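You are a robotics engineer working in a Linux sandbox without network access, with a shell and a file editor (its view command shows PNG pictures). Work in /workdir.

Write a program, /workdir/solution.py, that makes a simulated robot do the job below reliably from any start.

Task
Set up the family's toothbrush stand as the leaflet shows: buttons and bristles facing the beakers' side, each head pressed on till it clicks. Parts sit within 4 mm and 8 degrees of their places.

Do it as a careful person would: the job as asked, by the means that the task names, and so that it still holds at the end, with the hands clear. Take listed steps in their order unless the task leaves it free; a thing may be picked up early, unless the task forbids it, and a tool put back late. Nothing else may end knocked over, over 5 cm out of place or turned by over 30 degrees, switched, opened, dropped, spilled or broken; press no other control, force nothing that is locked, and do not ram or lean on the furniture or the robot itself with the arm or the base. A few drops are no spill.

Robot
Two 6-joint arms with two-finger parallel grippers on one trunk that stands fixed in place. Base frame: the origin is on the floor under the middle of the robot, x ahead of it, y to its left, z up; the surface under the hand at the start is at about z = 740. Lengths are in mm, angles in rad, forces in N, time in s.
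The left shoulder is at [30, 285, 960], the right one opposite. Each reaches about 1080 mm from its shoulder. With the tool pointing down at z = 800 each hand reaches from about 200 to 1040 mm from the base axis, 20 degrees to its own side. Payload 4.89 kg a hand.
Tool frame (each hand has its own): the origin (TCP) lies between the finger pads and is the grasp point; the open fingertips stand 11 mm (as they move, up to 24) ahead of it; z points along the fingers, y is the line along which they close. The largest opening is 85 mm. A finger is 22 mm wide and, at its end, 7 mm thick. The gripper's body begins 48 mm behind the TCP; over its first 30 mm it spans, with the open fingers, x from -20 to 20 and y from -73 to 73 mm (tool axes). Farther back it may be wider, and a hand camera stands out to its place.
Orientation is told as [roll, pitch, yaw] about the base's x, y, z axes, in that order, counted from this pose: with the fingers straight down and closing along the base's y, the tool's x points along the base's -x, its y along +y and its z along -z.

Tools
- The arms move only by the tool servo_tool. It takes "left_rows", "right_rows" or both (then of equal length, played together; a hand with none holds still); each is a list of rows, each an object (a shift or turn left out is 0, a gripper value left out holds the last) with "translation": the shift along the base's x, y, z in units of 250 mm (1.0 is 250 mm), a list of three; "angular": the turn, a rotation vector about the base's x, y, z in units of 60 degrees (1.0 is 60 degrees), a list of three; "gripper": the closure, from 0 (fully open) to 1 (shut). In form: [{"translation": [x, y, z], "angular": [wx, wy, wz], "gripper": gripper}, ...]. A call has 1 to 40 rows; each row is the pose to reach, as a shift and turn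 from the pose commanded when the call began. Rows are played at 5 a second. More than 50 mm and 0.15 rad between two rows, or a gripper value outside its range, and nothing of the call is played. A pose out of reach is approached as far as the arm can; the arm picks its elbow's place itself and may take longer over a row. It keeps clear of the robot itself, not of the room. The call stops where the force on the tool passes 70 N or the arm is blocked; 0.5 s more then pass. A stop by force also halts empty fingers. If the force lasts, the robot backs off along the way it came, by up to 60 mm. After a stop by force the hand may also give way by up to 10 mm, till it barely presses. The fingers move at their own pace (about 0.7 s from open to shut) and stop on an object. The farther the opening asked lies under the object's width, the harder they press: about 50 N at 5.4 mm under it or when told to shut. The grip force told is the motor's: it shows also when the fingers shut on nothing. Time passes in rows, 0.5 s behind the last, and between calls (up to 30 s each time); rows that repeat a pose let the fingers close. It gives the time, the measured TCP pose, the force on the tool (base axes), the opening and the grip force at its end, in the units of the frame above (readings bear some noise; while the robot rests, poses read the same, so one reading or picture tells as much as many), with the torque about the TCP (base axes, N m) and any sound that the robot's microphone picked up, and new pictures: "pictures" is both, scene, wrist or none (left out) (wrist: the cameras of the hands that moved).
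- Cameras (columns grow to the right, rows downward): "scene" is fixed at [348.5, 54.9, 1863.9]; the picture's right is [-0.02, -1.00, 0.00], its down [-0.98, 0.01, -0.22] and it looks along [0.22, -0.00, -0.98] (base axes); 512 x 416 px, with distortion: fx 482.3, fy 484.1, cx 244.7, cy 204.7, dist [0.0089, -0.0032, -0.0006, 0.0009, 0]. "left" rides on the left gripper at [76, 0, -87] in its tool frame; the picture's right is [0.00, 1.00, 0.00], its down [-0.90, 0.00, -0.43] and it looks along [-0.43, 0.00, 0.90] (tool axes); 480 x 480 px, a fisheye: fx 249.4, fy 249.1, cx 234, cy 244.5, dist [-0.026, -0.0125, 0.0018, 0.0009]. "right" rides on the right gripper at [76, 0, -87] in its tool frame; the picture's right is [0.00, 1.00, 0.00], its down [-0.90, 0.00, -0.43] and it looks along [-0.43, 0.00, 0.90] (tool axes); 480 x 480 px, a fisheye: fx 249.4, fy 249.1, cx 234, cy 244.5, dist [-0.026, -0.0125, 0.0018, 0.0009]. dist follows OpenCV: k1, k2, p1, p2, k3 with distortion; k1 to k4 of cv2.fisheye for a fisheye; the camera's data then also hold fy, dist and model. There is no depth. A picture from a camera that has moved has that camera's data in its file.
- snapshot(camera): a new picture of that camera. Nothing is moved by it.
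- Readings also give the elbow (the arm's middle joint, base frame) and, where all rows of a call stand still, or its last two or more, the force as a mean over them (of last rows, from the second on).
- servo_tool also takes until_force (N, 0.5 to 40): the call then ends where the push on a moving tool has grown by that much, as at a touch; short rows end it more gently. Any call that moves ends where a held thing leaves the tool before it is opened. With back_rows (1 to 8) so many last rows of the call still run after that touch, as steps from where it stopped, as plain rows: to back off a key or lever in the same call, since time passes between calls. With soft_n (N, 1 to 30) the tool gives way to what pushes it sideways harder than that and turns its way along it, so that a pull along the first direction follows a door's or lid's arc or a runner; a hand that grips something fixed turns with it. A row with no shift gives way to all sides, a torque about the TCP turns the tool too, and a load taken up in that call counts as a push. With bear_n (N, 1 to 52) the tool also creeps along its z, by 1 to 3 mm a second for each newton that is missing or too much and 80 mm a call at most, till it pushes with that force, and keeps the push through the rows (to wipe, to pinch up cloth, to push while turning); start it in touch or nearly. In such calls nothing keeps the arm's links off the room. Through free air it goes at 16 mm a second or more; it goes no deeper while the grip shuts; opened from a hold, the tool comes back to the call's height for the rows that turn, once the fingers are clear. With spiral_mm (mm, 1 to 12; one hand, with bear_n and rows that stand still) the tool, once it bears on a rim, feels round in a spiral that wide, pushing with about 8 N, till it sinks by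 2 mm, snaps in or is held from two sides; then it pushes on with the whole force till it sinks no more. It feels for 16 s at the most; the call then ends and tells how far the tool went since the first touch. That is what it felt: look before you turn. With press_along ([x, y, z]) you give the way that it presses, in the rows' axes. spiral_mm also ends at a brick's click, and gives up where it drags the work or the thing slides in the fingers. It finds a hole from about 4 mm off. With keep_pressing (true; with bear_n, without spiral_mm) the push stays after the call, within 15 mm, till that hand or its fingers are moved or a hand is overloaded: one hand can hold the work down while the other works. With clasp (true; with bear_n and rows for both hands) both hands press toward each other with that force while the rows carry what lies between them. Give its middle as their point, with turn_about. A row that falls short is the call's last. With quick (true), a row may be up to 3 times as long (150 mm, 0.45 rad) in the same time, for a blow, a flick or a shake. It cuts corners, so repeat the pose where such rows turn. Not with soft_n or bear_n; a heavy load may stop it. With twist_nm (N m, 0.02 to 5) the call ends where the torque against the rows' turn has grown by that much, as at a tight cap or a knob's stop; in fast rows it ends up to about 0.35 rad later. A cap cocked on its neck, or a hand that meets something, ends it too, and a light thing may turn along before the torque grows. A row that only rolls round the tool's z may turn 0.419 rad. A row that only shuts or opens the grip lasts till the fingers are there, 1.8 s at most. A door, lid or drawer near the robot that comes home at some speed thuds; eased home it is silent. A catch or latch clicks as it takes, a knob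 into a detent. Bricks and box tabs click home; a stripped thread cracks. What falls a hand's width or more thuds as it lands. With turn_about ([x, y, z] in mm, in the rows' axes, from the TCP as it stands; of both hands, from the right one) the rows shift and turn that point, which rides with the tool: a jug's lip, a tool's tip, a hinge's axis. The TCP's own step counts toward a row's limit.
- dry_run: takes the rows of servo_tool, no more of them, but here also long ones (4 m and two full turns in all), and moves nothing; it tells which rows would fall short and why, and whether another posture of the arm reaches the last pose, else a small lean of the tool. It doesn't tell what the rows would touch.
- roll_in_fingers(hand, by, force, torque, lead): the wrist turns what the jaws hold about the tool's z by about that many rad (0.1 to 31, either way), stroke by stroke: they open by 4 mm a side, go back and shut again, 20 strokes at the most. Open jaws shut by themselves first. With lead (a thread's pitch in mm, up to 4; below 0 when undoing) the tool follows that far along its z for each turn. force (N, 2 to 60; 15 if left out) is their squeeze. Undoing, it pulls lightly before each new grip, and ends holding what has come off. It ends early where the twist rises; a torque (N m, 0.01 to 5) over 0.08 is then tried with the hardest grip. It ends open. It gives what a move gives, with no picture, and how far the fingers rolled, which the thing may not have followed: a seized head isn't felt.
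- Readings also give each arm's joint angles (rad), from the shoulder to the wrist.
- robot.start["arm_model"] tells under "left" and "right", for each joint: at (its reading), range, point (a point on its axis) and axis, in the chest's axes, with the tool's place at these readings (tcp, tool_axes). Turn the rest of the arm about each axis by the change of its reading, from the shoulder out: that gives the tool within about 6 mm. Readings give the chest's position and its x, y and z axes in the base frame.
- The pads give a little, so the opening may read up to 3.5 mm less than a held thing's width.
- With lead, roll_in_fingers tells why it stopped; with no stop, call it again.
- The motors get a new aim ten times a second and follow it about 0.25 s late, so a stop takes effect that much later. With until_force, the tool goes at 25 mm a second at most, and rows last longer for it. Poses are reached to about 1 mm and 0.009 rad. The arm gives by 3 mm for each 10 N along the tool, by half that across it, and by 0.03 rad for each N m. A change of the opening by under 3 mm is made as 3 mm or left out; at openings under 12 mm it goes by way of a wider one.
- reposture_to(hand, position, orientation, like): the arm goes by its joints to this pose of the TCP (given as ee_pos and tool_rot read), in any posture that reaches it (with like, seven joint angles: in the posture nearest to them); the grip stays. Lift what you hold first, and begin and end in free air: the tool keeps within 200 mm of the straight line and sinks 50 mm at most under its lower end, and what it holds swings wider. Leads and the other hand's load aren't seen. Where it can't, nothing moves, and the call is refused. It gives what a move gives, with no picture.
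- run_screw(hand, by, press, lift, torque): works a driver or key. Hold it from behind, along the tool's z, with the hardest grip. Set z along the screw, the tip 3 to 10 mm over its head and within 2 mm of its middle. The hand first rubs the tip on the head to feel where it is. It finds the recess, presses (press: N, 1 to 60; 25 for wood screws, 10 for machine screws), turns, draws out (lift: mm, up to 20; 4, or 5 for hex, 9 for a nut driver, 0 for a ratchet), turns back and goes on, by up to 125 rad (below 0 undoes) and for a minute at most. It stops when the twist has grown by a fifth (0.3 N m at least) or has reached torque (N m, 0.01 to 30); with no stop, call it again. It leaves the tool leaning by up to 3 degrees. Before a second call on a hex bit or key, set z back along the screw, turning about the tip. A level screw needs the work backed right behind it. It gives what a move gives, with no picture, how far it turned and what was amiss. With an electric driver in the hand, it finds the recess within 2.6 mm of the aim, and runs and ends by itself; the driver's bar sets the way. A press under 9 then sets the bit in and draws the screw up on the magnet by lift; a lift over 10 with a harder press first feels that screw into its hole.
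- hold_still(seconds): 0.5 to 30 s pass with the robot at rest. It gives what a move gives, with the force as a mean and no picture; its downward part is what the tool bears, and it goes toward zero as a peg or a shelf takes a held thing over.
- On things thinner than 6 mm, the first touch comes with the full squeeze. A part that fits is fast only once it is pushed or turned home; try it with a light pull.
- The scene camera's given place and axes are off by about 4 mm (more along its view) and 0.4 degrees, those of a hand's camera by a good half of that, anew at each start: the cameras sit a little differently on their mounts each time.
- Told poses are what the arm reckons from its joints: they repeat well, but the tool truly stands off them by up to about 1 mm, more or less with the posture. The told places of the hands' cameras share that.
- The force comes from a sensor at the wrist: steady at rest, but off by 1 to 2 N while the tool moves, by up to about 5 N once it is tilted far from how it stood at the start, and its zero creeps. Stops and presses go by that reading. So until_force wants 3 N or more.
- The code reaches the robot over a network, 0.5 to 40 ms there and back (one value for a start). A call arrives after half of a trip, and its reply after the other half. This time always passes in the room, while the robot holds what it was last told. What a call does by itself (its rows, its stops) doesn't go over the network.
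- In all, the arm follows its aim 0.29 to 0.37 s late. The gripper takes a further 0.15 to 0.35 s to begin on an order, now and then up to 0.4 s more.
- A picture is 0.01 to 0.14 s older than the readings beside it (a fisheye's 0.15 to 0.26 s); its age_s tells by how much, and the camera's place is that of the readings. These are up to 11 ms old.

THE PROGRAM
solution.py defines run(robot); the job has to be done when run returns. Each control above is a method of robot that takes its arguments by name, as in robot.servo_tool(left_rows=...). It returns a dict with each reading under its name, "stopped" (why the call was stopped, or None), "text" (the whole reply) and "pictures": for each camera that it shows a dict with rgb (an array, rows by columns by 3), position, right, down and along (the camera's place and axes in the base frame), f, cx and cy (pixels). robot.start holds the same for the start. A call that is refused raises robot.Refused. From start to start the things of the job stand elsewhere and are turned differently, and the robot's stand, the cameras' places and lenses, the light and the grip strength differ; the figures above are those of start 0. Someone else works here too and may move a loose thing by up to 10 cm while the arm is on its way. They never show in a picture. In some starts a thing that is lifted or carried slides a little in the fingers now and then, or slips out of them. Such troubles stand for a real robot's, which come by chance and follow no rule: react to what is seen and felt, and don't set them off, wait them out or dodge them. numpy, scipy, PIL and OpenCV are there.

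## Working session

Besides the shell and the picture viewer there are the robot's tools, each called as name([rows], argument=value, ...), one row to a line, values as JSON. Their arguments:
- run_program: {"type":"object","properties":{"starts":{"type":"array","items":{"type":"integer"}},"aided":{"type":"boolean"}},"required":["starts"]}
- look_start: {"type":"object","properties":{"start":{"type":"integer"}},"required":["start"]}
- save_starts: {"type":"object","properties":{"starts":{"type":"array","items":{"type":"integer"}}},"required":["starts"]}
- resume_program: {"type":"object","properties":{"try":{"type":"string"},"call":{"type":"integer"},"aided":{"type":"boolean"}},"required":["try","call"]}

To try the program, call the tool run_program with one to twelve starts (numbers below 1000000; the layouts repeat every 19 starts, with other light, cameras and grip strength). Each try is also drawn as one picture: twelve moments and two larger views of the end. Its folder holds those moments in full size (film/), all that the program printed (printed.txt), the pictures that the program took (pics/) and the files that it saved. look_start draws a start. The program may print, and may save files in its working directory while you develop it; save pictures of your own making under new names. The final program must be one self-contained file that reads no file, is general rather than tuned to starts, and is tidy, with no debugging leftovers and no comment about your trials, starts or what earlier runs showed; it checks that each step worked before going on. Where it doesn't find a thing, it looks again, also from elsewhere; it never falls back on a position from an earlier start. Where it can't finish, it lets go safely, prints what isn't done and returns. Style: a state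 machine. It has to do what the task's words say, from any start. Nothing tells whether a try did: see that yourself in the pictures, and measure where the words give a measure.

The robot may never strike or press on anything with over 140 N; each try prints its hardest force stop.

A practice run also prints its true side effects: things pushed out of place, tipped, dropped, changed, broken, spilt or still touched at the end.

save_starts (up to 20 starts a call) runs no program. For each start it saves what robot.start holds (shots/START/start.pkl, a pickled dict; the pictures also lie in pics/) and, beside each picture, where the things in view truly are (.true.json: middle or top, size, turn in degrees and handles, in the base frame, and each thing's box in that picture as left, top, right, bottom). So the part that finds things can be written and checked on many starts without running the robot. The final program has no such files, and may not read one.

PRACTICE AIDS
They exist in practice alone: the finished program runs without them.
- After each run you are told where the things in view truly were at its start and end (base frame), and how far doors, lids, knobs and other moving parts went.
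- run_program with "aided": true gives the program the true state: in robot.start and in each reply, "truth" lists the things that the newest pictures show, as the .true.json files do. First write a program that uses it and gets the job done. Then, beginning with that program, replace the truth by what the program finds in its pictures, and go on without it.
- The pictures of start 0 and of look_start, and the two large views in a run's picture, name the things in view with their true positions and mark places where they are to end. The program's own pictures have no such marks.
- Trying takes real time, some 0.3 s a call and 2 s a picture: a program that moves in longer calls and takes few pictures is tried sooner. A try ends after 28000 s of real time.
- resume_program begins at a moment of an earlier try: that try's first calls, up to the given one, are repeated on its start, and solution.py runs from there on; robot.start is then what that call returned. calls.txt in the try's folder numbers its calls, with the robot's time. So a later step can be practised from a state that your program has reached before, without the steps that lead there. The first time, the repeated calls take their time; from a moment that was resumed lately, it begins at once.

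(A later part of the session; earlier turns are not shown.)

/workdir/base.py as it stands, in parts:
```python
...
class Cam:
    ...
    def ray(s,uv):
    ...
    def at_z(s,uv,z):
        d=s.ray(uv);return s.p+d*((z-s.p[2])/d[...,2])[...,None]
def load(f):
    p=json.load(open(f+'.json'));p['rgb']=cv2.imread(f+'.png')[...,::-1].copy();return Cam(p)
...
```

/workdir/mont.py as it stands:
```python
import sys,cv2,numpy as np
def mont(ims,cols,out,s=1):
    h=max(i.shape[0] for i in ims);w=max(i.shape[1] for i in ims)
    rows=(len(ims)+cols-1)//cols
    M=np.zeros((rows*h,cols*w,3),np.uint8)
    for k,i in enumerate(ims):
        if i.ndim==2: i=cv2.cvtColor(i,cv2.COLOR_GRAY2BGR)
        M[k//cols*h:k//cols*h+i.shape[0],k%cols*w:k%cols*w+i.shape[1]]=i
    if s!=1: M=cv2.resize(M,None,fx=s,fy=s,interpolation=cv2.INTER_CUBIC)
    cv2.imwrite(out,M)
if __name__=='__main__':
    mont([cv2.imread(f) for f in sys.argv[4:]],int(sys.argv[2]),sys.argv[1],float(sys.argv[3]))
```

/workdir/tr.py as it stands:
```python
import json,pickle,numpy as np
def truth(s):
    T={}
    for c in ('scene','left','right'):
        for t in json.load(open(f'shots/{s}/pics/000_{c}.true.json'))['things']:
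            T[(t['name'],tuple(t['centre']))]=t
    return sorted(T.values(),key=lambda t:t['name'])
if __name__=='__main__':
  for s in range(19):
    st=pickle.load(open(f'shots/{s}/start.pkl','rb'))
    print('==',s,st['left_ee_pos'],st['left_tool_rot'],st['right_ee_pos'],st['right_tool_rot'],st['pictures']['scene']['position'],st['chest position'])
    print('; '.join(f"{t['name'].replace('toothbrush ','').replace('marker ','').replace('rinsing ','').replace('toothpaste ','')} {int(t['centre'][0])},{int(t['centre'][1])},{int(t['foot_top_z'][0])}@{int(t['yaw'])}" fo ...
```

View /workdir/v/a.png

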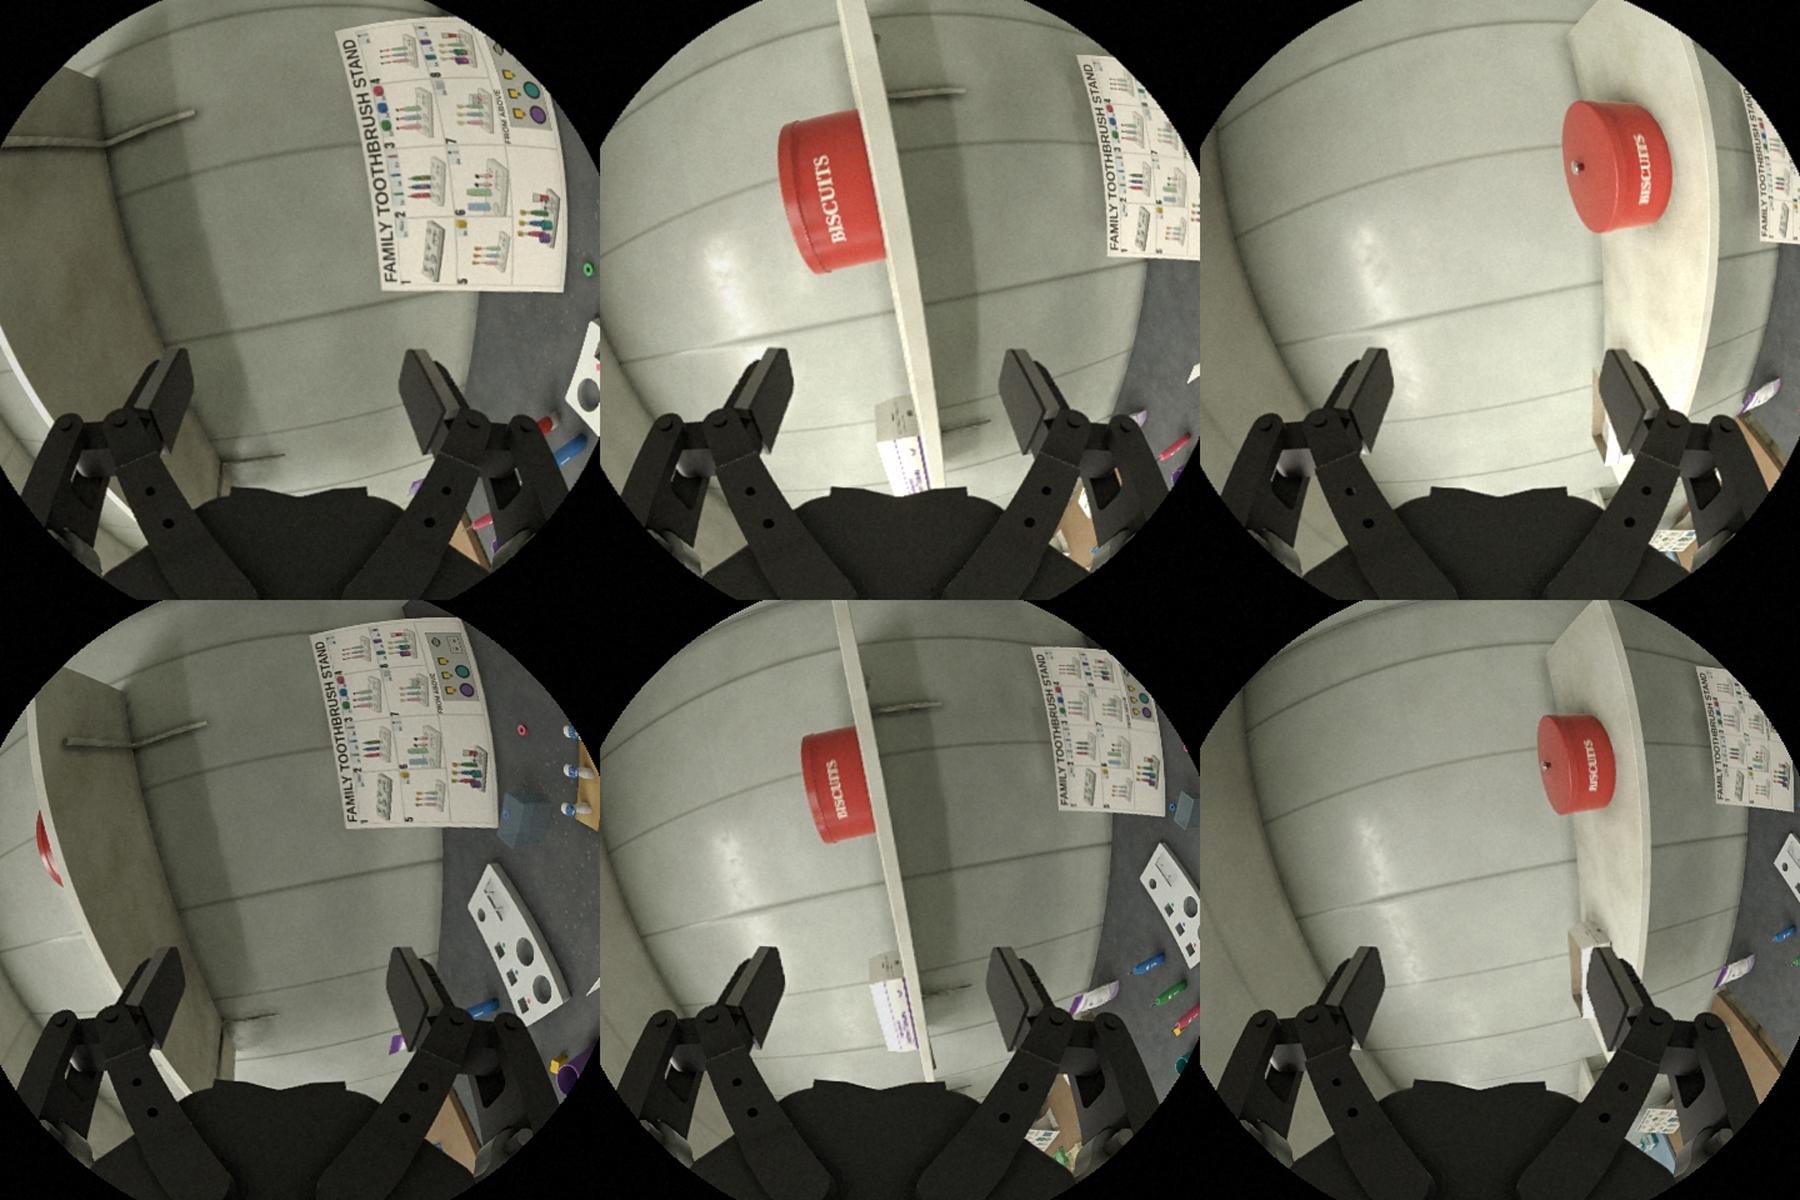

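```bash
cd /workdir && cat > sh.py <<'EOF'
from base import *
import glob
np.set_printoptions(precision=1,suppress=True)
for s,oy,pts in ((13,600,[[(42,780),(88,940)],[(862,690),(905,910)],[(1642,780),(1650,900)]]),(17,0,[[(8,345),(50,420)],[(885,150),(925,370)],[(1712,130),(1717,270)]])):
    cs=[load(f[:-4]) for f in sorted(glob.glob(f'runs/011_start{s}/pics/*right.png'))[-3:]]
    A=[];b=[]
    for k,(c,P) in enumerate(zip(cs,pts)):
        for r in c.ray((np.array(P)-[600*k,oy])/1.25):
            n=np.array([r[2],-r[0]]);n/=np.linalg.norm(n);A.append(n);b.append(n@(c.p-[0,0,18 if k==2 else 0])[[0,2]])
    x=np.linalg.lstsq(np.array(A),np.array(b),rcond=None)[0];print(s,x,np.array(A)@x-b,cs[1].p)
    c=load(f'runs/011_start{s}/pics/002_left');print(' ')
    print('table back',cs[0].at_z((np.array([(442,870),(440,940)] if s==13 else [(477,300),(472,350)])-[0,oy])/1.25,740))
EOF
python sh.py
```

```text
13 [ 877.  1423.8] [-5.9  1.6  5.4  2.7  1.9 -7.6] [ 511.3 -225.1 1444.2]
 
table back [[1227.5   73.5  740. ]
 [1219.5  286.5  740. ]]
17 [ 729.8 1419.2] [-6.4 -4.1  8.1  7.4 -6.6 -7.2] [ 511.7 -224.4 1443.8]
 
table back [[1066.9   89.3  740. ]
 [1063.8  222.3  740. ]]
```

```bash
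cd /workdir
mkdir -p src && cat > src/geometry.py <<'EOF'
"""Sets up the toothbrush stand as its leaflet shows, with the two hand cameras as the only eyes.

Lengths are in mm and angles in rad. A pose is a 4 x 4 matrix. A part's frame has its origin in the
middle of its foot, z up and its front (button, bristles, the stand's beaker side) towards -y.
"""
import itertools
from dataclasses import dataclass, field

import cv2
import numpy as np
from scipy.spatial.transform import Rotation

# ---------------------------------------------------------------- poses

TABLE = 740.0
DEG = np.pi / 180
UP = np.array([0.0, 0.0, 1.0])
DOWN = np.diag([-1.0, 1.0, -1.0, 1.0])


def pose(x=0.0, y=0.0, z=0.0, yaw=0.0):
    c, s = np.cos(yaw), np.sin(yaw)
    return np.array([[c, -s, 0, x], [s, c, 0, y], [0, 0, 1, z], [0, 0, 0, 1.0]])


def turn(x=0.0, y=0.0, z=0.0):
    """The pose that turns by this rotation vector."""
    T = np.eye(4)
    T[:3, :3] = Rotation.from_rotvec([x, y, z]).as_matrix()
    return T


def inverse(T):
    out = np.eye(4)
    out[:3, :3] = T[:3, :3].T
    out[:3, 3] = -T[:3, 3] @ T[:3, :3]
    return out


def apply(T, points):
    """Points carried by one pose, or by each of a stack of poses."""
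    points = np.asarray(points, float)
    if points.ndim == 1:
        return T[..., :3, :3] @ points + T[..., :3, 3]
    return points @ np.swapaxes(T[..., :3, :3], -1, -2) + T[..., None, :3, 3]


def shifted(T, by):
    return pose(*by) @ T


def yaw_of(T):
    return np.arctan2(T[1, 0] - T[0, 1], T[0, 0] + T[1, 1])


def tilt_of(T):
    return np.arccos(np.clip(T[2, 2], -1, 1))


def wrap(angle, period=2 * np.pi):
    return (angle + period / 2) % period - period / 2


def norm(v):
    return np.linalg.norm(v, axis=-1)


def unit(v):
    return v / (norm(v)[..., None] + 1e-12)


def ramp(value, zero, one):
    return np.clip((value - zero) / (one - zero), 0, 1)


# ---------------------------------------------------------------- shapes

def outline(half_x, half_y, radius, count=32):
    """Points round a rectangle with rounded corners."""
    angle = (np.arange(count) + 0.5) * 2 * np.pi / count
    way = np.c_[np.cos(angle), np.sin(angle)]
    return np.sign(way) * [half_x - radius, half_y - radius] + way * radius


def loft(*sections, frame=np.eye(4)):
    """The corners of a convex piece; a section is (z, radius) or (z, half x, half y, radius)."""
    rings = [np.c_[outline(*(s[1:] if len(s) == 4 else s[1:] * 3)), np.full(32, s[0])] for s in sections]
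    return apply(frame, np.array(rings).reshape(-1, 3)).reshape(len(sections), 32, 3)


def block(half_x, half_y, low, high, radius=0.0, frame=np.eye(4)):
    """A bounding block with rounded upright edges: its middle's pose and its measures."""
    return frame @ pose(z=(low + high) / 2), np.array([half_x, half_y, (high - low) / 2, radius], float)


def block_distance(blocks, points):
    """How far each point lies outside the nearest block (below 0: inside)."""
    points = np.asarray(points, np.float32)
    nearest = np.full(points.shape[:-1], 1e3, np.float32)
    for T, size in blocks:
        q = np.abs((points - T[:3, 3].astype(np.float32)) @ T[:3, :3].astype(np.float32))
        a, b, c = q[..., 0] - (size[0] - size[3]), q[..., 1] - (size[1] - size[3]), q[..., 2] - size[2]
        side = np.hypot(np.maximum(a, 0), np.maximum(b, 0)) + np.minimum(np.maximum(a, b), 0) - size[3]
        whole = np.hypot(np.maximum(side, 0), np.maximum(c, 0)) + np.minimum(np.maximum(side, c), 0)
        nearest = np.minimum(nearest, whole)
    return nearest


def hidden_by(blocks, eye, points, margin=0.0):
    """Which points have one of the blocks between them and the eye."""
    hidden = np.zeros(points.shape[:-1], bool)
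    for T, size in blocks:
        start = (eye - T[:3, 3]) @ T[:3, :3]
        way = (points - eye) @ T[:3, :3] + 1e-9
        half = size[:3] + [margin, margin, 0]
        first, second = (-half - start) / way, (half - start) / way
        enter, leave = np.minimum(first, second).max(-1), np.maximum(first, second).min(-1)
        hidden |= (enter < leave) & (enter < 0.998) & (leave > 0)
    return hidden


@dataclass
class Shape:
    """What a kind of thing looks like (convex pieces), the room it takes and how it can lie."""
    pieces: list                # (colour, corners); colour None is the thing's own
    blocks: list
    symmetry: int               # equal looks in one turn about z; 0 for round things
    rests: list = field(default_factory=list)   # poses on the table other than upright
    holes: list = field(default_factory=list)   # (x, y, z, half x, half y, radius) in the top

    def __post_init__(self):
        corners = np.vstack([piece.reshape(-1, 3) for _, piece in self.pieces])
        self.height = corners[:, 2].max()
        self.middle = np.array([0, 0, self.height / 2])


HANDLE_LENGTH, HANDLE_SHOULDER = 159.0, 130.0
RING_HEIGHT, HEAD_LENGTH, COVER_HEIGHT = 9.0, 69.0, 27.0
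STAND_TOP, HOLE_FLOOR, RECESS_FLOOR, PEG_FOOT, PEG_TOP = 30.0, 8.0, 23.0, 28.0, 41.0
SOCKETS = {"pink": (-105.0, 38.0), "blue": (-45.0, 38.0), "green": (15.0, 38.0)}
BEAKER_HOLES = {"purple": (-103.0, -30.0), "teal": (-28.0, -30.0)}
TUBE_HOLE, RECESS = (100.0, 38.0), (88.0, -30.0)
PEGS = [(70.0, -25.0), (106.0, -25.0)]
RACK_TOP, RACK_PEGS = 14.0, [-92.0, -46.0, 0.0, 46.0, 92.0]
FACE = pose(z=62) @ turn(x=90 * DEG)            # a head's round face; its z runs along the bristles
LEAFLET_FACE = turn(x=-30 * DEG)


def lying(height, roll=0.0, pitch=90 * DEG):
    return pose(z=height) @ turn(y=pitch) @ pose(yaw=roll)


QUARTERS = np.arange(4) * 90 * DEG
STAND = Shape(
    [("white", loft((0, 145, 68, 6), (STAND_TOP, 145, 68, 6)))],
    [block(145, 68, 0, STAND_TOP, 6)], 1,
    holes=[(x, y, STAND_TOP, 14.5, 12.5, 0.5) for x, y in SOCKETS.values()]
    + [(x, 17, STAND_TOP, 5, 5, 5) for x, _ in SOCKETS.values()]
    + [(x, y, STAND_TOP, 25.5, 25.5, 25.5) for x, y in BEAKER_HOLES.values()]
    + [(*TUBE_HOLE, STAND_TOP, 14.5, 14.5, 14.5), (*RECESS, STAND_TOP, 38, 21, 0.5)])
RACK = Shape([("wood", loft((0, 115, 18, 1), (RACK_TOP, 115, 18, 1)))], [block(115, 18, 0, RACK_TOP)], 2)
HANDLE = Shape(
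    [(None, loft((0, 12.5, 10.5, 6), (4, 14, 12, 7), (100, 14, 12, 7), (HANDLE_SHOULDER, 9, 9, 9)))],
    [block(14, 12, 0, 112, 7), block(12, 11, 112, HANDLE_SHOULDER, 9), block(3, 3, HANDLE_SHOULDER, HANDLE_LENGTH, 3)],
    2, [lying(14 - 2 * (k % 2), roll) for k, roll in enumerate(QUARTERS[:2])])
RING = Shape([(None, loft((0, 8), (RING_HEIGHT, 8)))], [block(8, 8, 0, RING_HEIGHT, 8)], 0, [lying(8)])
HEAD = Shape(
    [("pale", loft((0, 6.75), (22, 6.75), (34, 3.75))), ("pale", loft((34, 3.75), (56, 3.75))),
     ("pale", loft((-4, 7), (4, 7), frame=FACE)), ("bristle", loft((4, 6.5), (13, 6.5), frame=FACE))],
    [block(7, 7, 0, 32, 7), block(4, 4, 32, 56, 4), block(7, 7, -4, 13, 7, FACE)],
    1, [lying(7, roll) for roll in QUARTERS[:3]])
COVER = Shape([("yellow", loft((0, 10.5, 12, 3), (25.5, 10.5, 12, 3), (COVER_HEIGHT, 9.5, 11, 2)))],
              [block(10.5, 12, 0, COVER_HEIGHT, 2)], 2, [lying(10.5), lying(12, 90 * DEG)])
HOOD = Shape([("glass", loft((0, 37, 20, 3), (78, 37, 20, 3)))], [block(37, 20, 0, 78, 2)], 2,
             [lying(37), lying(20, 90 * DEG)])
BEAKER = Shape([(None, loft((0, 23), (80, 27)))], [block(25, 25, 0, 40, 25), block(27, 27, 40, 80, 27)], 0,
               [lying(23, pitch=87 * DEG)])
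TUBE = Shape(
    [("red", loft((24, 16), (78, 20, 9.5, 9.5))), ("pale", loft((78, 20, 9.5, 9.5), (132, 24, 1, 1))),
     ("pale", loft((0, 13), (22, 13)))],
    [block(14, 14, 0, 22, 14), block(20, 16, 22, 78, 14), block(23, 10, 78, 110, 6), block(24, 5, 110, 132, 2)],
    2, [lying(17, 90 * DEG, 97 * DEG)])


@dataclass(eq=False)
class Thing:
    name: str
    shape: Shape
    colour: str = None
    local: np.ndarray = None    # its pose on its base, None while it is not found
    base: "Thing" = None        # what it stands in; None for the table

    @property
    def pose(self):
        return self.local if self.base is None else self.base.pose @ self.local

    def put(self, T, base=None):
        self.base = base
        self.local = T if base is None or T is None else inverse(base.pose) @ T

    @property
    def pieces(self):
        return [(colour or self.colour, corners) for colour, corners in self.shape.pieces]

    def blocks(self, T=None):
        T = self.pose if T is None else T
        return [(T @ frame, size) for frame, size in self.shape.blocks]


# ---------------------------------------------------------------- the gripper

CAMERA_MOUNT = np.array([[0, -0.9026, -0.4305, 76.2], [1, 0, 0, 0], [0, -0.4305, 0.9026, -87.3], [0, 0, 0, 1.0]])
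FULL_GAP = 85.0


def fingertip(gap):
    """How far the fingertips stand ahead of the TCP."""
    return np.sqrt(57.5 ** 2 - (gap / 2 - 5.7) ** 2) - 33.3


def finger_links(gap):
    """One finger as bars in the tool's y-z plane: (from, to, half thickness, half width)."""
    inner, tip = gap / 2, fingertip(gap)
    joint = np.array([inner + 7.5, tip - 44.2])
    heel = joint + [18, -6.5]
    swing = np.arctan2(37, 44) - np.arctan2(joint[0] - 13.2, joint[1] + 77.5)
    knuckle = np.array([30.6, -83.5]) + pose(yaw=swing)[:2, :2] @ [31.5, -4.1]
    return [((inner + 3.75, tip - 3.75), (inner + 3.75, tip - 33.75), 3.75, 11),
            ((inner + 9.5, tip - 22), joint + [1.5, 0], 4.5, 9),
            (joint, heel, 5.5, 9), (heel, knuckle, 6, 11), (knuckle, (30.6, -83.5), 6.5, 11),
            (joint, (13.2, -77.5), 6, 20)]


def hand_bars(gap):
    """Both fingers and the palm."""
    bars = [((side * a[0], a[1]), (side * b[0], b[1]), thick, wide)
            for a, b, thick, wide in finger_links(gap) for side in (1, -1)]
    return bars + [((-22, -58), (22, -58), 10, 20), ((-30, -74), (30, -74), 12, 24)]
EOF
cat > src/vision.py <<'EOF'
# ---------------------------------------------------------------- pictures

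# colour: (hue, hue tolerance in degrees, saturation where it begins and where it is sure)
HUES = {"pink": (-14, 16, 0.14, 0.3), "red": (3, 10, 0.35, 0.55), "wood": (36, 12, 0.14, 0.26),
        "yellow": (50, 14, 0.25, 0.45), "green": (130, 26, 0.12, 0.26), "teal": (180, 15, 0.25, 0.45),
        "blue": (212, 16, 0.22, 0.4), "bristle": (216, 22, 0.12, 0.3), "purple": (274, 24, 0.15, 0.3)}


class View:
    """One picture of a hand camera: its geometry, and its colours measured against the table's grey."""

    def __init__(self, picture, hand):
        told = np.eye(4)
        told[:3, :3] = Rotation.from_matrix(np.array([picture[k] for k in ("right", "down", "along")]).T).as_matrix()
        told[:3, 3] = picture["position"]
        self.hand = hand
        self.tool = told @ inverse(CAMERA_MOUNT)
        self.focal = np.array([picture["f"], picture.get("fy", picture["f"])])
        self.centre = np.array([picture["cx"], picture["cy"]])
        self.lens = np.r_[np.array(picture["dist"])[3::-1], 1.0]
        self.open = self._open_pixels(picture["rgb"], hand.gap)
        self.rgb = picture["rgb"].astype(np.float32) / self._table_grey(picture["rgb"])
        self._maps = {}

    @property
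    def camera(self):
        return self.tool @ self.hand.mount

    @property
    def eye(self):
        return self.camera[:3, 3]

    def project(self, points):
        camera = self.camera
        q = (points - camera[:3, 3]) @ camera[:3, :3]
        off = np.hypot(q[..., 0], q[..., 1]) + 1e-9
        angle = np.minimum(np.arctan2(off, q[..., 2]), 1.6)
        return q[..., :2] * (angle * np.polyval(self.lens, angle ** 2) / off)[..., None] * self.focal + self.centre

    def on_level(self, pixels, z):
        """Where the pixels' rays meet the level z."""
        q = (np.asarray(pixels, float) - self.centre) / self.focal
        angle = bent = norm(q) + 1e-9
        for _ in range(6):
            angle = bent / np.polyval(self.lens, angle ** 2)
        ray = np.concatenate([q * (np.sin(angle) / bent)[..., None], np.cos(angle)[..., None]], -1)
        ray = ray @ self.camera[:3, :3].T
        return self.eye + ray * ((z - self.eye[2]) / np.minimum(ray[..., 2], -1e-3))[..., None]

    @staticmethod
    def sample(image, pixels):
        flat = np.asarray(pixels, np.float32).reshape(-1, 2)
        rows = np.resize(flat, (len(flat) // 1024 + 1, 1024, 2))
        values = cv2.remap(image, rows, None, cv2.INTER_LINEAR).reshape((-1,) + image.shape[2:])
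        return values[:len(flat)].reshape(pixels.shape[:-1] + image.shape[2:])

    def _open_pixels(self, rgb, gap):
        """1 where the picture shows the room: inside the lens' circle and beside the gripper."""
        mask = np.zeros(rgb.shape[:2], np.uint8)
        cv2.circle(mask, (rgb.shape[1] // 2, rgb.shape[0] // 2), int(self.focal[0]), 1, -1)
        for a, b, thick, wide in hand_bars(gap) + [((-42, -100), (42, -100), 22, 34)]:
            a, b = np.array(a), np.array(b)
            along = unit(b - a) * thick
            across = np.array([-along[1], along[0]])
            stops = np.linspace(a - along, b + along, 4)
            for ends in zip(stops, stops[1:]):
                corners = [(x, *(end + side * across)) for end in ends for side in (1, -1) for x in (wide, 0, -wide)]
                pixels = self.project(apply(self.tool, corners))
                cv2.fillConvexPoly(mask, cv2.convexHull(np.round(pixels).astype(np.int32)), 0)
        return cv2.erode(mask, np.ones((5, 5), np.uint8), borderValue=0).astype(np.float32)

    def _table_grey(self, rgb):
        v, u = np.mgrid[2:rgb.shape[0]:4, 2:rgb.shape[1]:4]
        spots = self.on_level(np.stack([u, v], -1), TABLE)
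        usable = self.open[v, u] > 0
        near = usable & (np.abs(spots[..., 0] - 760) < 300) & (np.abs(spots[..., 1] - 50) < 620)
        colours = rgb[v, u][near if near.sum() > 600 else usable].astype(float) + 1
        dull = colours[colours.min(1) > 0.7 * colours.max(1)]
        level = dull.mean(1)
        dark = np.percentile(level, 20)
        return np.median(dull[(level > 0.8 * dark) & (level < 1.45 * dark)], 0).astype(np.float32)

    def map(self, colour):
        """How much each pixel is of that colour, from 0 to 1."""
        if colour not in self._maps:
            self._maps[colour] = self._measure(colour).astype(np.float32)
        return self._maps[colour]

    def _measure(self, colour):
        smooth = cv2.GaussianBlur(self.rgb, (0, 0), 1.2 if colour == "glass" else 0.6)
        hue, saturation, value = cv2.split(cv2.cvtColor(smooth, cv2.COLOR_RGB2HSV))
        grey = ramp(saturation, 0.27, 0.17)
        if colour == "white":
            return grey * ramp(value, 1.3, 1.75)
        if colour == "pale":
            return grey * ramp(value, 1.05, 1.45)
        if colour == "table":
            return ramp(saturation, 0.22, 0.14) * ramp(value, 1.55, 1.3) * ramp(value, 0.35, 0.5)
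        if colour == "glass":
            tint = (smooth[..., 2] + 0.5 * smooth[..., 1] - 1.5 * smooth[..., 0]) / (value + 0.05)
            return ramp(tint, 0.04, 0.14) * ramp(saturation, 0.42, 0.3) * ramp(np.abs(wrap(hue - 203, 360)), 55, 35)
        middle, tolerance, weak, strong = HUES[colour]
        in_hue = ramp(np.abs(wrap(hue - middle, 360)), 1.5 * tolerance, tolerance)
        return in_hue * ramp(saturation, weak, strong) * ramp(value, 0.25, 0.4)

    def sees(self, points, blocks=(), margin=1.0):
        return (self.sample(self.open, self.project(points)) > 0.99) & ~hidden_by(blocks, self.eye, points, margin)


# ---------------------------------------------------------------- fitting a thing's edges

def silhouette(thing, T, view):
    """Points along the edges that the view should show: (colour, points, outward directions) for each piece."""
    eye = apply(inverse(T), view.eye)
    ahead = unit(thing.shape.middle - eye)
    right = unit(np.cross(ahead, [0.3, 0.5, 0.8]))
    axes = np.array([right, np.cross(ahead, right), ahead]).T

    def flat(points):
        q = (points - eye) @ axes
        return (100 * q[:, :2] / q[:, 2:]).astype(np.float32)

    def along(loop, spacing):
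        steps = np.roll(loop, -1, 0) - loop
        ends = np.cumsum(norm(steps))
        marks = np.arange(spacing / 2, ends[-1], spacing)
        k = np.searchsorted(ends, marks)
        return loop[k] + steps[k] - unit(steps[k]) * (ends[k] - marks)[:, None], unit(steps[k])

    spacing = max(norm(thing.shape.middle - eye) / 110, 1.0)
    corners = [piece.reshape(-1, 3) for _, piece in thing.pieces]
    loops = [c[cv2.convexHull(flat(c), returnPoints=False)[:, 0]] for c in corners]
    edges = []
    for (colour, _), loop in zip(thing.pieces, loops):
        points, tangents = along(loop, spacing)
        outward = unit(np.cross(tangents, points - eye))
        outward *= np.sign(np.sum(outward * (points - loop.mean(0)), 1))[:, None]
        keep = np.ones(len(points), bool)
        for (other_colour, _), other in zip(thing.pieces, loops):
            if other is not loop and (other_colour == colour or norm(other.mean(0) - eye) < norm(loop.mean(0) - eye)):
                border = flat(other)
                keep &= [cv2.pointPolygonTest(border, tuple(q), False) < 0 for q in flat(points + outward).tolist()]
        edges.append((colour, points[keep], outward[keep]))
    for x, y, z, *size in thing.shape.holes:
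        loop = np.c_[outline(*size) + [x, y], np.full(32, z)]
        points, tangents = along(loop, spacing * 0.7)
        outward = unit(np.cross(tangents, points - eye))
        edges.append(("hole", points, outward * np.sign(np.sum(outward * ([x, y, z] - points), 1))[:, None]))
    return [(colour, apply(T, points), outward @ T[:3, :3].T) for colour, points, outward in edges]


def find_edges(view, colour, pixels, normals, reach):
    """How far along each normal the colour ends (pixels), and whether such an edge is there."""
    steps = np.arange(-reach - 3, reach + 3.01, 0.5)
    lines = pixels[:, None] + normals[:, None] * steps[:, None]
    rgb = view.sample(view.rgb, lines)
    if colour in ("white", "hole"):
        signal = 2 * np.log(rgb.min(-1) + 0.3)
        fall = (signal[:, 4:-8] - signal[:, 8:-4]) * view.sample(view.map("pale"), lines)[:, 2:-10]
    else:
        signal = view.sample(view.map(colour), lines)
        fall = signal[:, 3:-9] - signal[:, 9:-3]
        change = norm(rgb[:, 4:-8] - rgb[:, 8:-4])
        fall = fall * (0.6 + 0.4 * change / (change.max(1, keepdims=True) + 1e-6))
    best = np.argmax(fall * (1 - 0.4 * (steps[6:-6] / reach) ** 2), 1)
    rows = np.arange(len(best))
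    window = rgb[rows[:, None], best[:, None] + np.arange(2, 11)]
    inside, outside = window[:, :2].mean(1), window[:, -2:].mean(1)
    step = inside - outside
    share = np.einsum("kij,kj->ki", window[:, 2:-2] - outside[:, None], step) / (np.sum(step ** 2, 1)[:, None] + 1e-6)
    offset = steps[best + 6] - 1.25 + 0.5 * np.clip(share, -0.1, 1.1).sum(1)
    return offset, (fall[rows, best] > 0.3) & (view.sample(view.open, pixels + normals * offset[:, None]) > 0.99)


def measure_edges(thing, T, view, blocks, reach):
    """For the visible edge points: where they are, pixels moved for each mm, the edge's offset, and if it was found."""
    out = []
    for colour, points, outward in silhouette(thing, T, view):
        seen = view.sees(points, blocks)
        if seen.any():
            points, outward = points[seen], outward[seen]
            pixels = view.project(points)
            slopes = view.project(points[:, None] + 0.1 * np.eye(3)) - pixels[:, None]
            normals = unit(np.einsum("kij,ki->kj", np.linalg.pinv(slopes).transpose(0, 2, 1), outward))
            out.append((points, 10 * np.einsum("kij,kj->ki", slopes, normals),
                        *find_edges(view, colour, pixels, normals, reach)))
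    if not out:
        return np.zeros((0, 3)), np.zeros((0, 3)), np.zeros(0), np.zeros(0, bool)
    return [np.concatenate(column) for column in zip(*out)]


def motion_rows(points, slopes, frame):
    """Pixels that each edge moves for a shift along, and a turn about, the frame's axes."""
    return np.c_[slopes @ frame[:3, :3], np.cross(points - frame[:3, 3], slopes) @ frame[:3, :3]]


def nudge(frame, step):
    return frame @ pose(*step[:3]) @ turn(*step[3:6]) @ inverse(frame)


def robust_step(rows, offsets, spread, so_far, scale):
    """Least squares with outliers played down and a prior that holds the sum of steps near zero."""
    step = np.zeros(len(spread))
    for width in (4 * scale, 2 * scale, scale, scale):
        weights = 1 / (1 + ((offsets - rows @ step) / width) ** 2) / 0.6 ** 2
        normal = rows.T @ (rows * weights[:, None]) + np.diag(spread ** -2.0)
        step = np.linalg.solve(normal, rows.T @ (weights * offsets) - so_far / spread ** 2)
    return step


ON_TABLE = (8, 8, 1e-3, 1e-5, 1e-5, 0.3)


@dataclass
class Fit:
    pose: np.ndarray
    share: float        # of the edge points in view, those that lie on an edge of the picture
    count: int

    @property
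    def good(self):
        return self.share > 0.5 and self.count >= 12


def fit(thing, T, views, blocks=(), spread=ON_TABLE, reach=5.0, axes=np.eye(3)):
    """Moves the pose till the thing's edges lie on the pictures'; spread is the leeway along and about the axes."""
    spread = np.r_[spread, 0.25]
    total = np.zeros(7)
    frame = np.eye(4)
    frame[:3, :3], frame[:3, 3] = axes, apply(T, thing.shape.middle)
    for radius in [reach] * 2 + [r for r in (6.0, 3.0) if r < reach] + [1.5] * 2:
        now = nudge(frame, total) @ T
        points, slopes, offsets, found = map(np.concatenate, zip(*[
            measure_edges(thing, now, view, blocks, radius) for view in views]))
        rows = np.c_[motion_rows(points, slopes, frame), np.ones(len(points))]
        offsets = offsets - total[6]
        step = robust_step(rows[found], offsets[found], spread, total, max(0.4, radius / 5))
        total += step
    on_edge = found & (np.abs(offsets - rows @ step) < 0.9)
    return Fit(nudge(frame, total) @ T, on_edge.sum() / max(len(found), 1), int(on_edge.sum()))


def calibrate(hand, stand, views, blocks):
    """Finds how the hand's camera truly sits, from views of the stand with the hand turned differently."""
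    T, mount = stand.pose, hand.mount
    spread = np.array([8, 8, 1e-3, 1e-5, 1e-5, 0.1, 4, 4, 4, 0.01, 0.01, 0.01, 0.25])
    total = np.zeros(13)
    for radius in (6, 6, 4, 2.5, 1.5, 1.5):
        rows, offsets, expected = [], [], 0
        for view in views:
            points, slopes, offset, found = measure_edges(stand, nudge(T, total) @ T, view, blocks, radius)
            rows.append(np.c_[motion_rows(points, slopes, T), -motion_rows(points, slopes, view.camera),
                              np.ones(len(points))][found])
            offsets.append(offset[found] - total[12])
            expected += len(points)
        rows, offsets = np.vstack(rows), np.concatenate(offsets)
        step = robust_step(rows, offsets, spread, total, max(0.4, radius / 5))
        total += step
        hand.mount = nudge(mount, total[6:]) @ mount
    on_edge = int(np.sum(np.abs(offsets - rows @ step) < 0.9))
    return Fit(nudge(T, total) @ T, on_edge / max(expected, 1), on_edge)


# ---------------------------------------------------------------- looking for a thing

def probes(thing):
    """Points (colour, inside, outside) that should, and should not, show each of the thing's colours."""
    shape = thing.shape
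    groups = {}
    for colour, piece in thing.pieces:
        rings = np.concatenate([np.linspace(a, b, int(norm(b.mean(0) - a.mean(0)) / 14) + 2)[:-1] + (b - a) / 50
                                for a, b in zip(piece, piece[1:])] + [piece[-1:]])[:, ::4]
        if shape in (STAND, RACK):
            half = piece[-1].max(0)
            grid = np.array(list(itertools.product(np.linspace(-1, 1, 21), np.linspace(-1, 1, 7 if shape is STAND else 2))))
            inside = np.c_[grid * (half[:2] - 6), np.full(len(grid), half[2])]
            rim = np.abs(grid).max(1) == 1
            outside = np.c_[grid * (half[:2] + 12), np.full(len(grid), half[2] / 2)][rim]
            for x, y, z, *size in shape.holes:
                inside = inside[(np.abs(inside[:, :2] - [x, y]) > np.add(size[:2], 2)).any(1)]
                if 14 < size[0] < 30:
                    outside = np.vstack([outside, np.c_[outline(*size, 8) / 2 + [x, y], np.full(8, z)]])
        else:
            middle = piece.mean((0, 1))
            inside = (middle + (rings - middle) * 0.75).reshape(-1, 3)
            outside = (rings + 7 * unit(rings - rings.mean(1, keepdims=True))).reshape(-1, 3)
        groups.setdefault(colour, []).append((inside, outside))
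    return [(colour, *map(np.vstack, zip(*group))) for colour, group in groups.items()]


def support(thing, poses, views, blocks=()):
    """For each pose: how well the pictures bear it out (about 0.5 where right), and in how many views' worth."""
    poses = np.asarray(poses)
    groups = probes(thing)
    score, amount = np.zeros(len(poses)), np.zeros(len(poses))
    for colour, inside, outside in groups:
        points = apply(poses, np.vstack([inside, outside]))
        sums = np.zeros((2, 2, len(poses)))
        for view in views:
            pixels = view.project(points)
            seen = (view.sample(view.open, pixels) > 0.99) & ~hidden_by(blocks, view.eye, points)
            for k, values in enumerate((seen * view.sample(view.map(colour), pixels), seen)):
                sums[k] += values[:, :len(inside)].mean(1), values[:, len(inside):].mean(1)
        means = sums[0] / (sums[1] + 0.05)
        score += (means[0] - means[1]) / len(groups)
        amount += sums[1, 0] / len(groups)
    return score, amount


def grid_round(T, middle, reach, count, turns):
    """Poses near T on the table: shifted on a grid and turned about the upright through the middle."""
    x, y, _ = apply(T, middle)
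    steps = np.linspace(-reach, reach, count)
    return np.array([pose(x + dx, y + dy, 0, a) @ pose(-x, -y) @ T for dx in steps for dy in steps for a in turns])


def search(thing, views, blocks, allowed, rests=(np.eye(4),)):
    """The best place on the table for the thing, from the pictures' blobs of its colour: (fit, support) or None."""
    shape = thing.shape
    colour, piece = max(thing.pieces, key=lambda entry: entry[0] != "pale")
    middle = piece.mean((0, 1))
    size = np.sort(np.ptp(piece.reshape(-1, 3), axis=0))
    guesses = []
    for rest in rests:
        upright = rest[2, 2] > 0.9
        period = 2 * np.pi / (max(shape.symmetry, 1) if upright else 1)
        turns = [0.0] if upright and not shape.symmetry else np.arange(0, period, 15 * DEG)
        lift = apply(rest, middle)
        spots = []
        for view in views:
            _, _, stats, centres = cv2.connectedComponentsWithStats((view.map(colour) * view.open > 0.5).astype(np.uint8))
            found = view.on_level(centres[1:], TABLE + lift[2])
            area = stats[1:, cv2.CC_STAT_AREA] * (norm(found - view.eye) / view.focal[0]) ** 2
            keep = (area > 0.15 * size[0] * size[1]) & (area < 3 * size[1] * size[2]) & allowed(found)
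            spots += list(found[keep & ~hidden_by(blocks, view.eye, found)])
        for _, spot in {tuple(np.round(s[:2] / 6)): s for s in spots}.items():
            poses = np.array([pose(spot[0], spot[1], TABLE, a) @ pose(-lift[0], -lift[1]) @ rest for a in turns])
            score, _ = support(thing, poses, views)
            guesses.append((score.max(), poses[score.argmax()], len(turns) > 1))
    best = None
    tried = []
    for _, T, turnable in sorted(guesses, key=lambda guess: -guess[0]):
        spot = apply(T, shape.middle)
        if len(tried) >= 3 + len(rests) or any(norm(spot - s) < 20 and abs(T[2, 3] - z) < 0.5 for s, z in tried):
            continue
        tried.append((spot, T[2, 3]))
        for reach in (0.1 * size[2] + 4, 3):
            poses = grid_round(T, middle, reach, 5, np.array([-1, 0, 1]) * reach * 0.7 * DEG if turnable else [0])
            T = poses[support(thing, poses, views, blocks)[0].argmax()]
        variants = [T, T @ pose(yaw=90 * DEG)] if shape is COVER and T[2, 2] > 0.9 else [T]
        for start in variants:
            result = fit(thing, start, views, blocks, reach=4)
            (score,), (amount,) = support(thing, [result.pose], views, blocks)
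            merit = score + result.share / 2
            if score > 0.22 and amount > 0.45 and result.share > 0.35 and (best is None or merit > best[1]):
                best = result, merit
    return best
EOF
cat > dev.py <<'EOF'
"""load the src modules into one namespace for offline tests"""
import json,glob,pickle,time,sys,os
for _m in ('geometry','vision','motion','planning','job'):
    if os.path.exists(f'/workdir/src/{_m}.py'): exec(compile(open(f'/workdir/src/{_m}.py').read(),f'src/{_m}.py','exec'))
from mont import mont
from tr import truth
np.set_printoptions(precision=2,suppress=True,linewidth=200)
class FakeHand:
    def __init__(s,gap=85): s.gap=gap;s.mount=CAMERA_MOUNT.copy()
def pic(f):
    f=f.replace('.png','');p=json.load(open(f+'.json'));p['rgb']=cv2.imread(f+'.png')[...,::-1].copy();return p
def view(f,hand,gap=85):
    hand.gap=gap;v=View(pic(f),hand);v.raw=cv2.imread(f.replace('.png','')+'.png');v.file=f;return v
def overlay(v,items,s=4,crop=None,blocks=(),reach=2,size=60):
    """items: (thing,T); green = edge found within .9px, red = not"""
    im=cv2.resize(v.raw,None,fx=s,fy=s,interpolation=cv2.INTER_CUBIC)
    for t,T in items:
        P,_,off,ok=measure_edges(t,T,v,blocks,reach)
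        for q,o,k in zip(v.project(P),off,ok):
            cv2.circle(im,tuple(np.round((q+.5)*s-.5).astype(int).tolist()),1,(0,255,0) if k and abs(o)<.9 else (0,0,255),-1)
    if crop is not None:
        c=np.clip(v.project(np.array(crop,float)),size,480-size).astype(int);im=im[(c[1]-size)*s:(c[1]+size)*s,(c[0]-size)*s:(c[0]+size)*s]
    return im
def sdir(s): return f'runs/{"010" if s<12 else "011"}_start{s}'
EOF
cat > x1.py <<'EOF'
from dev import *
for s in range(0,19,6):
    st=pickle.load(open(f'shots/{s}/start.pkl','rb'))
    for h in ('left','right'):
        v=View(st['pictures'][h],FakeHand());T=np.eye(4);T[:3,:3]=Rotation.from_euler('xyz',st[h+'_tool_rot']).as_matrix();T=T@DOWN;T[:3,3]=st[h+'_ee_pos']
        d=inverse(T)@v.tool;print(d[:3,3],Rotation.from_matrix(d[:3,:3]).as_rotvec()/DEG)
ims=[]
for f,g in (('008_start0/pics/006_left',50),('008_start0/pics/011_left',27.2),('008_start0/pics/051_left',15.7),('008_start0/pics/088_left',30),('010_start4/pics/005_left',85),('009_start0/pics/194_left',40)):
    h=FakeHand();h.mount=pose(-3.7,-.6,0)@h.mount if 'start0' in f else h.mount
    v=view('runs/'+f,h,g);im=(np.clip(v.rgb[...,::-1]*100,0,255)).astype(np.uint8)
    cs,_=cv2.findContours(v.open.astype(np.uint8),cv2.RETR_LIST,cv2.CHAIN_APPROX_NONE);cv2.drawContours(im,cs,-1,(0,255,0),1);ims.append(im)
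mont(ims,3,'v/a.png',1.25)
EOF
python x1.py
```

```text
[-0.09  0.06  0.12] [-0.05  0.06 -0.03]
[-0.01  0.15 -0.11] [-0.08 -0.01  0.07]
[ 0.06 -0.2   0.25] [-0.06 -0.08 -0.  ]
[-0.42  0.28 -0.02] [-0.07 -0.02  0.08]
[-0.13 -0.06  0.26] [-0.    0.04 -0.03]
[0.02 0.05 0.02] [-0.04  0.01  0.01]
[ 0.71 -0.4   0.01] [0.13 0.01 0.08]
[ 0.03 -0.29 -0.08] [0.08 0.02 0.07]
```

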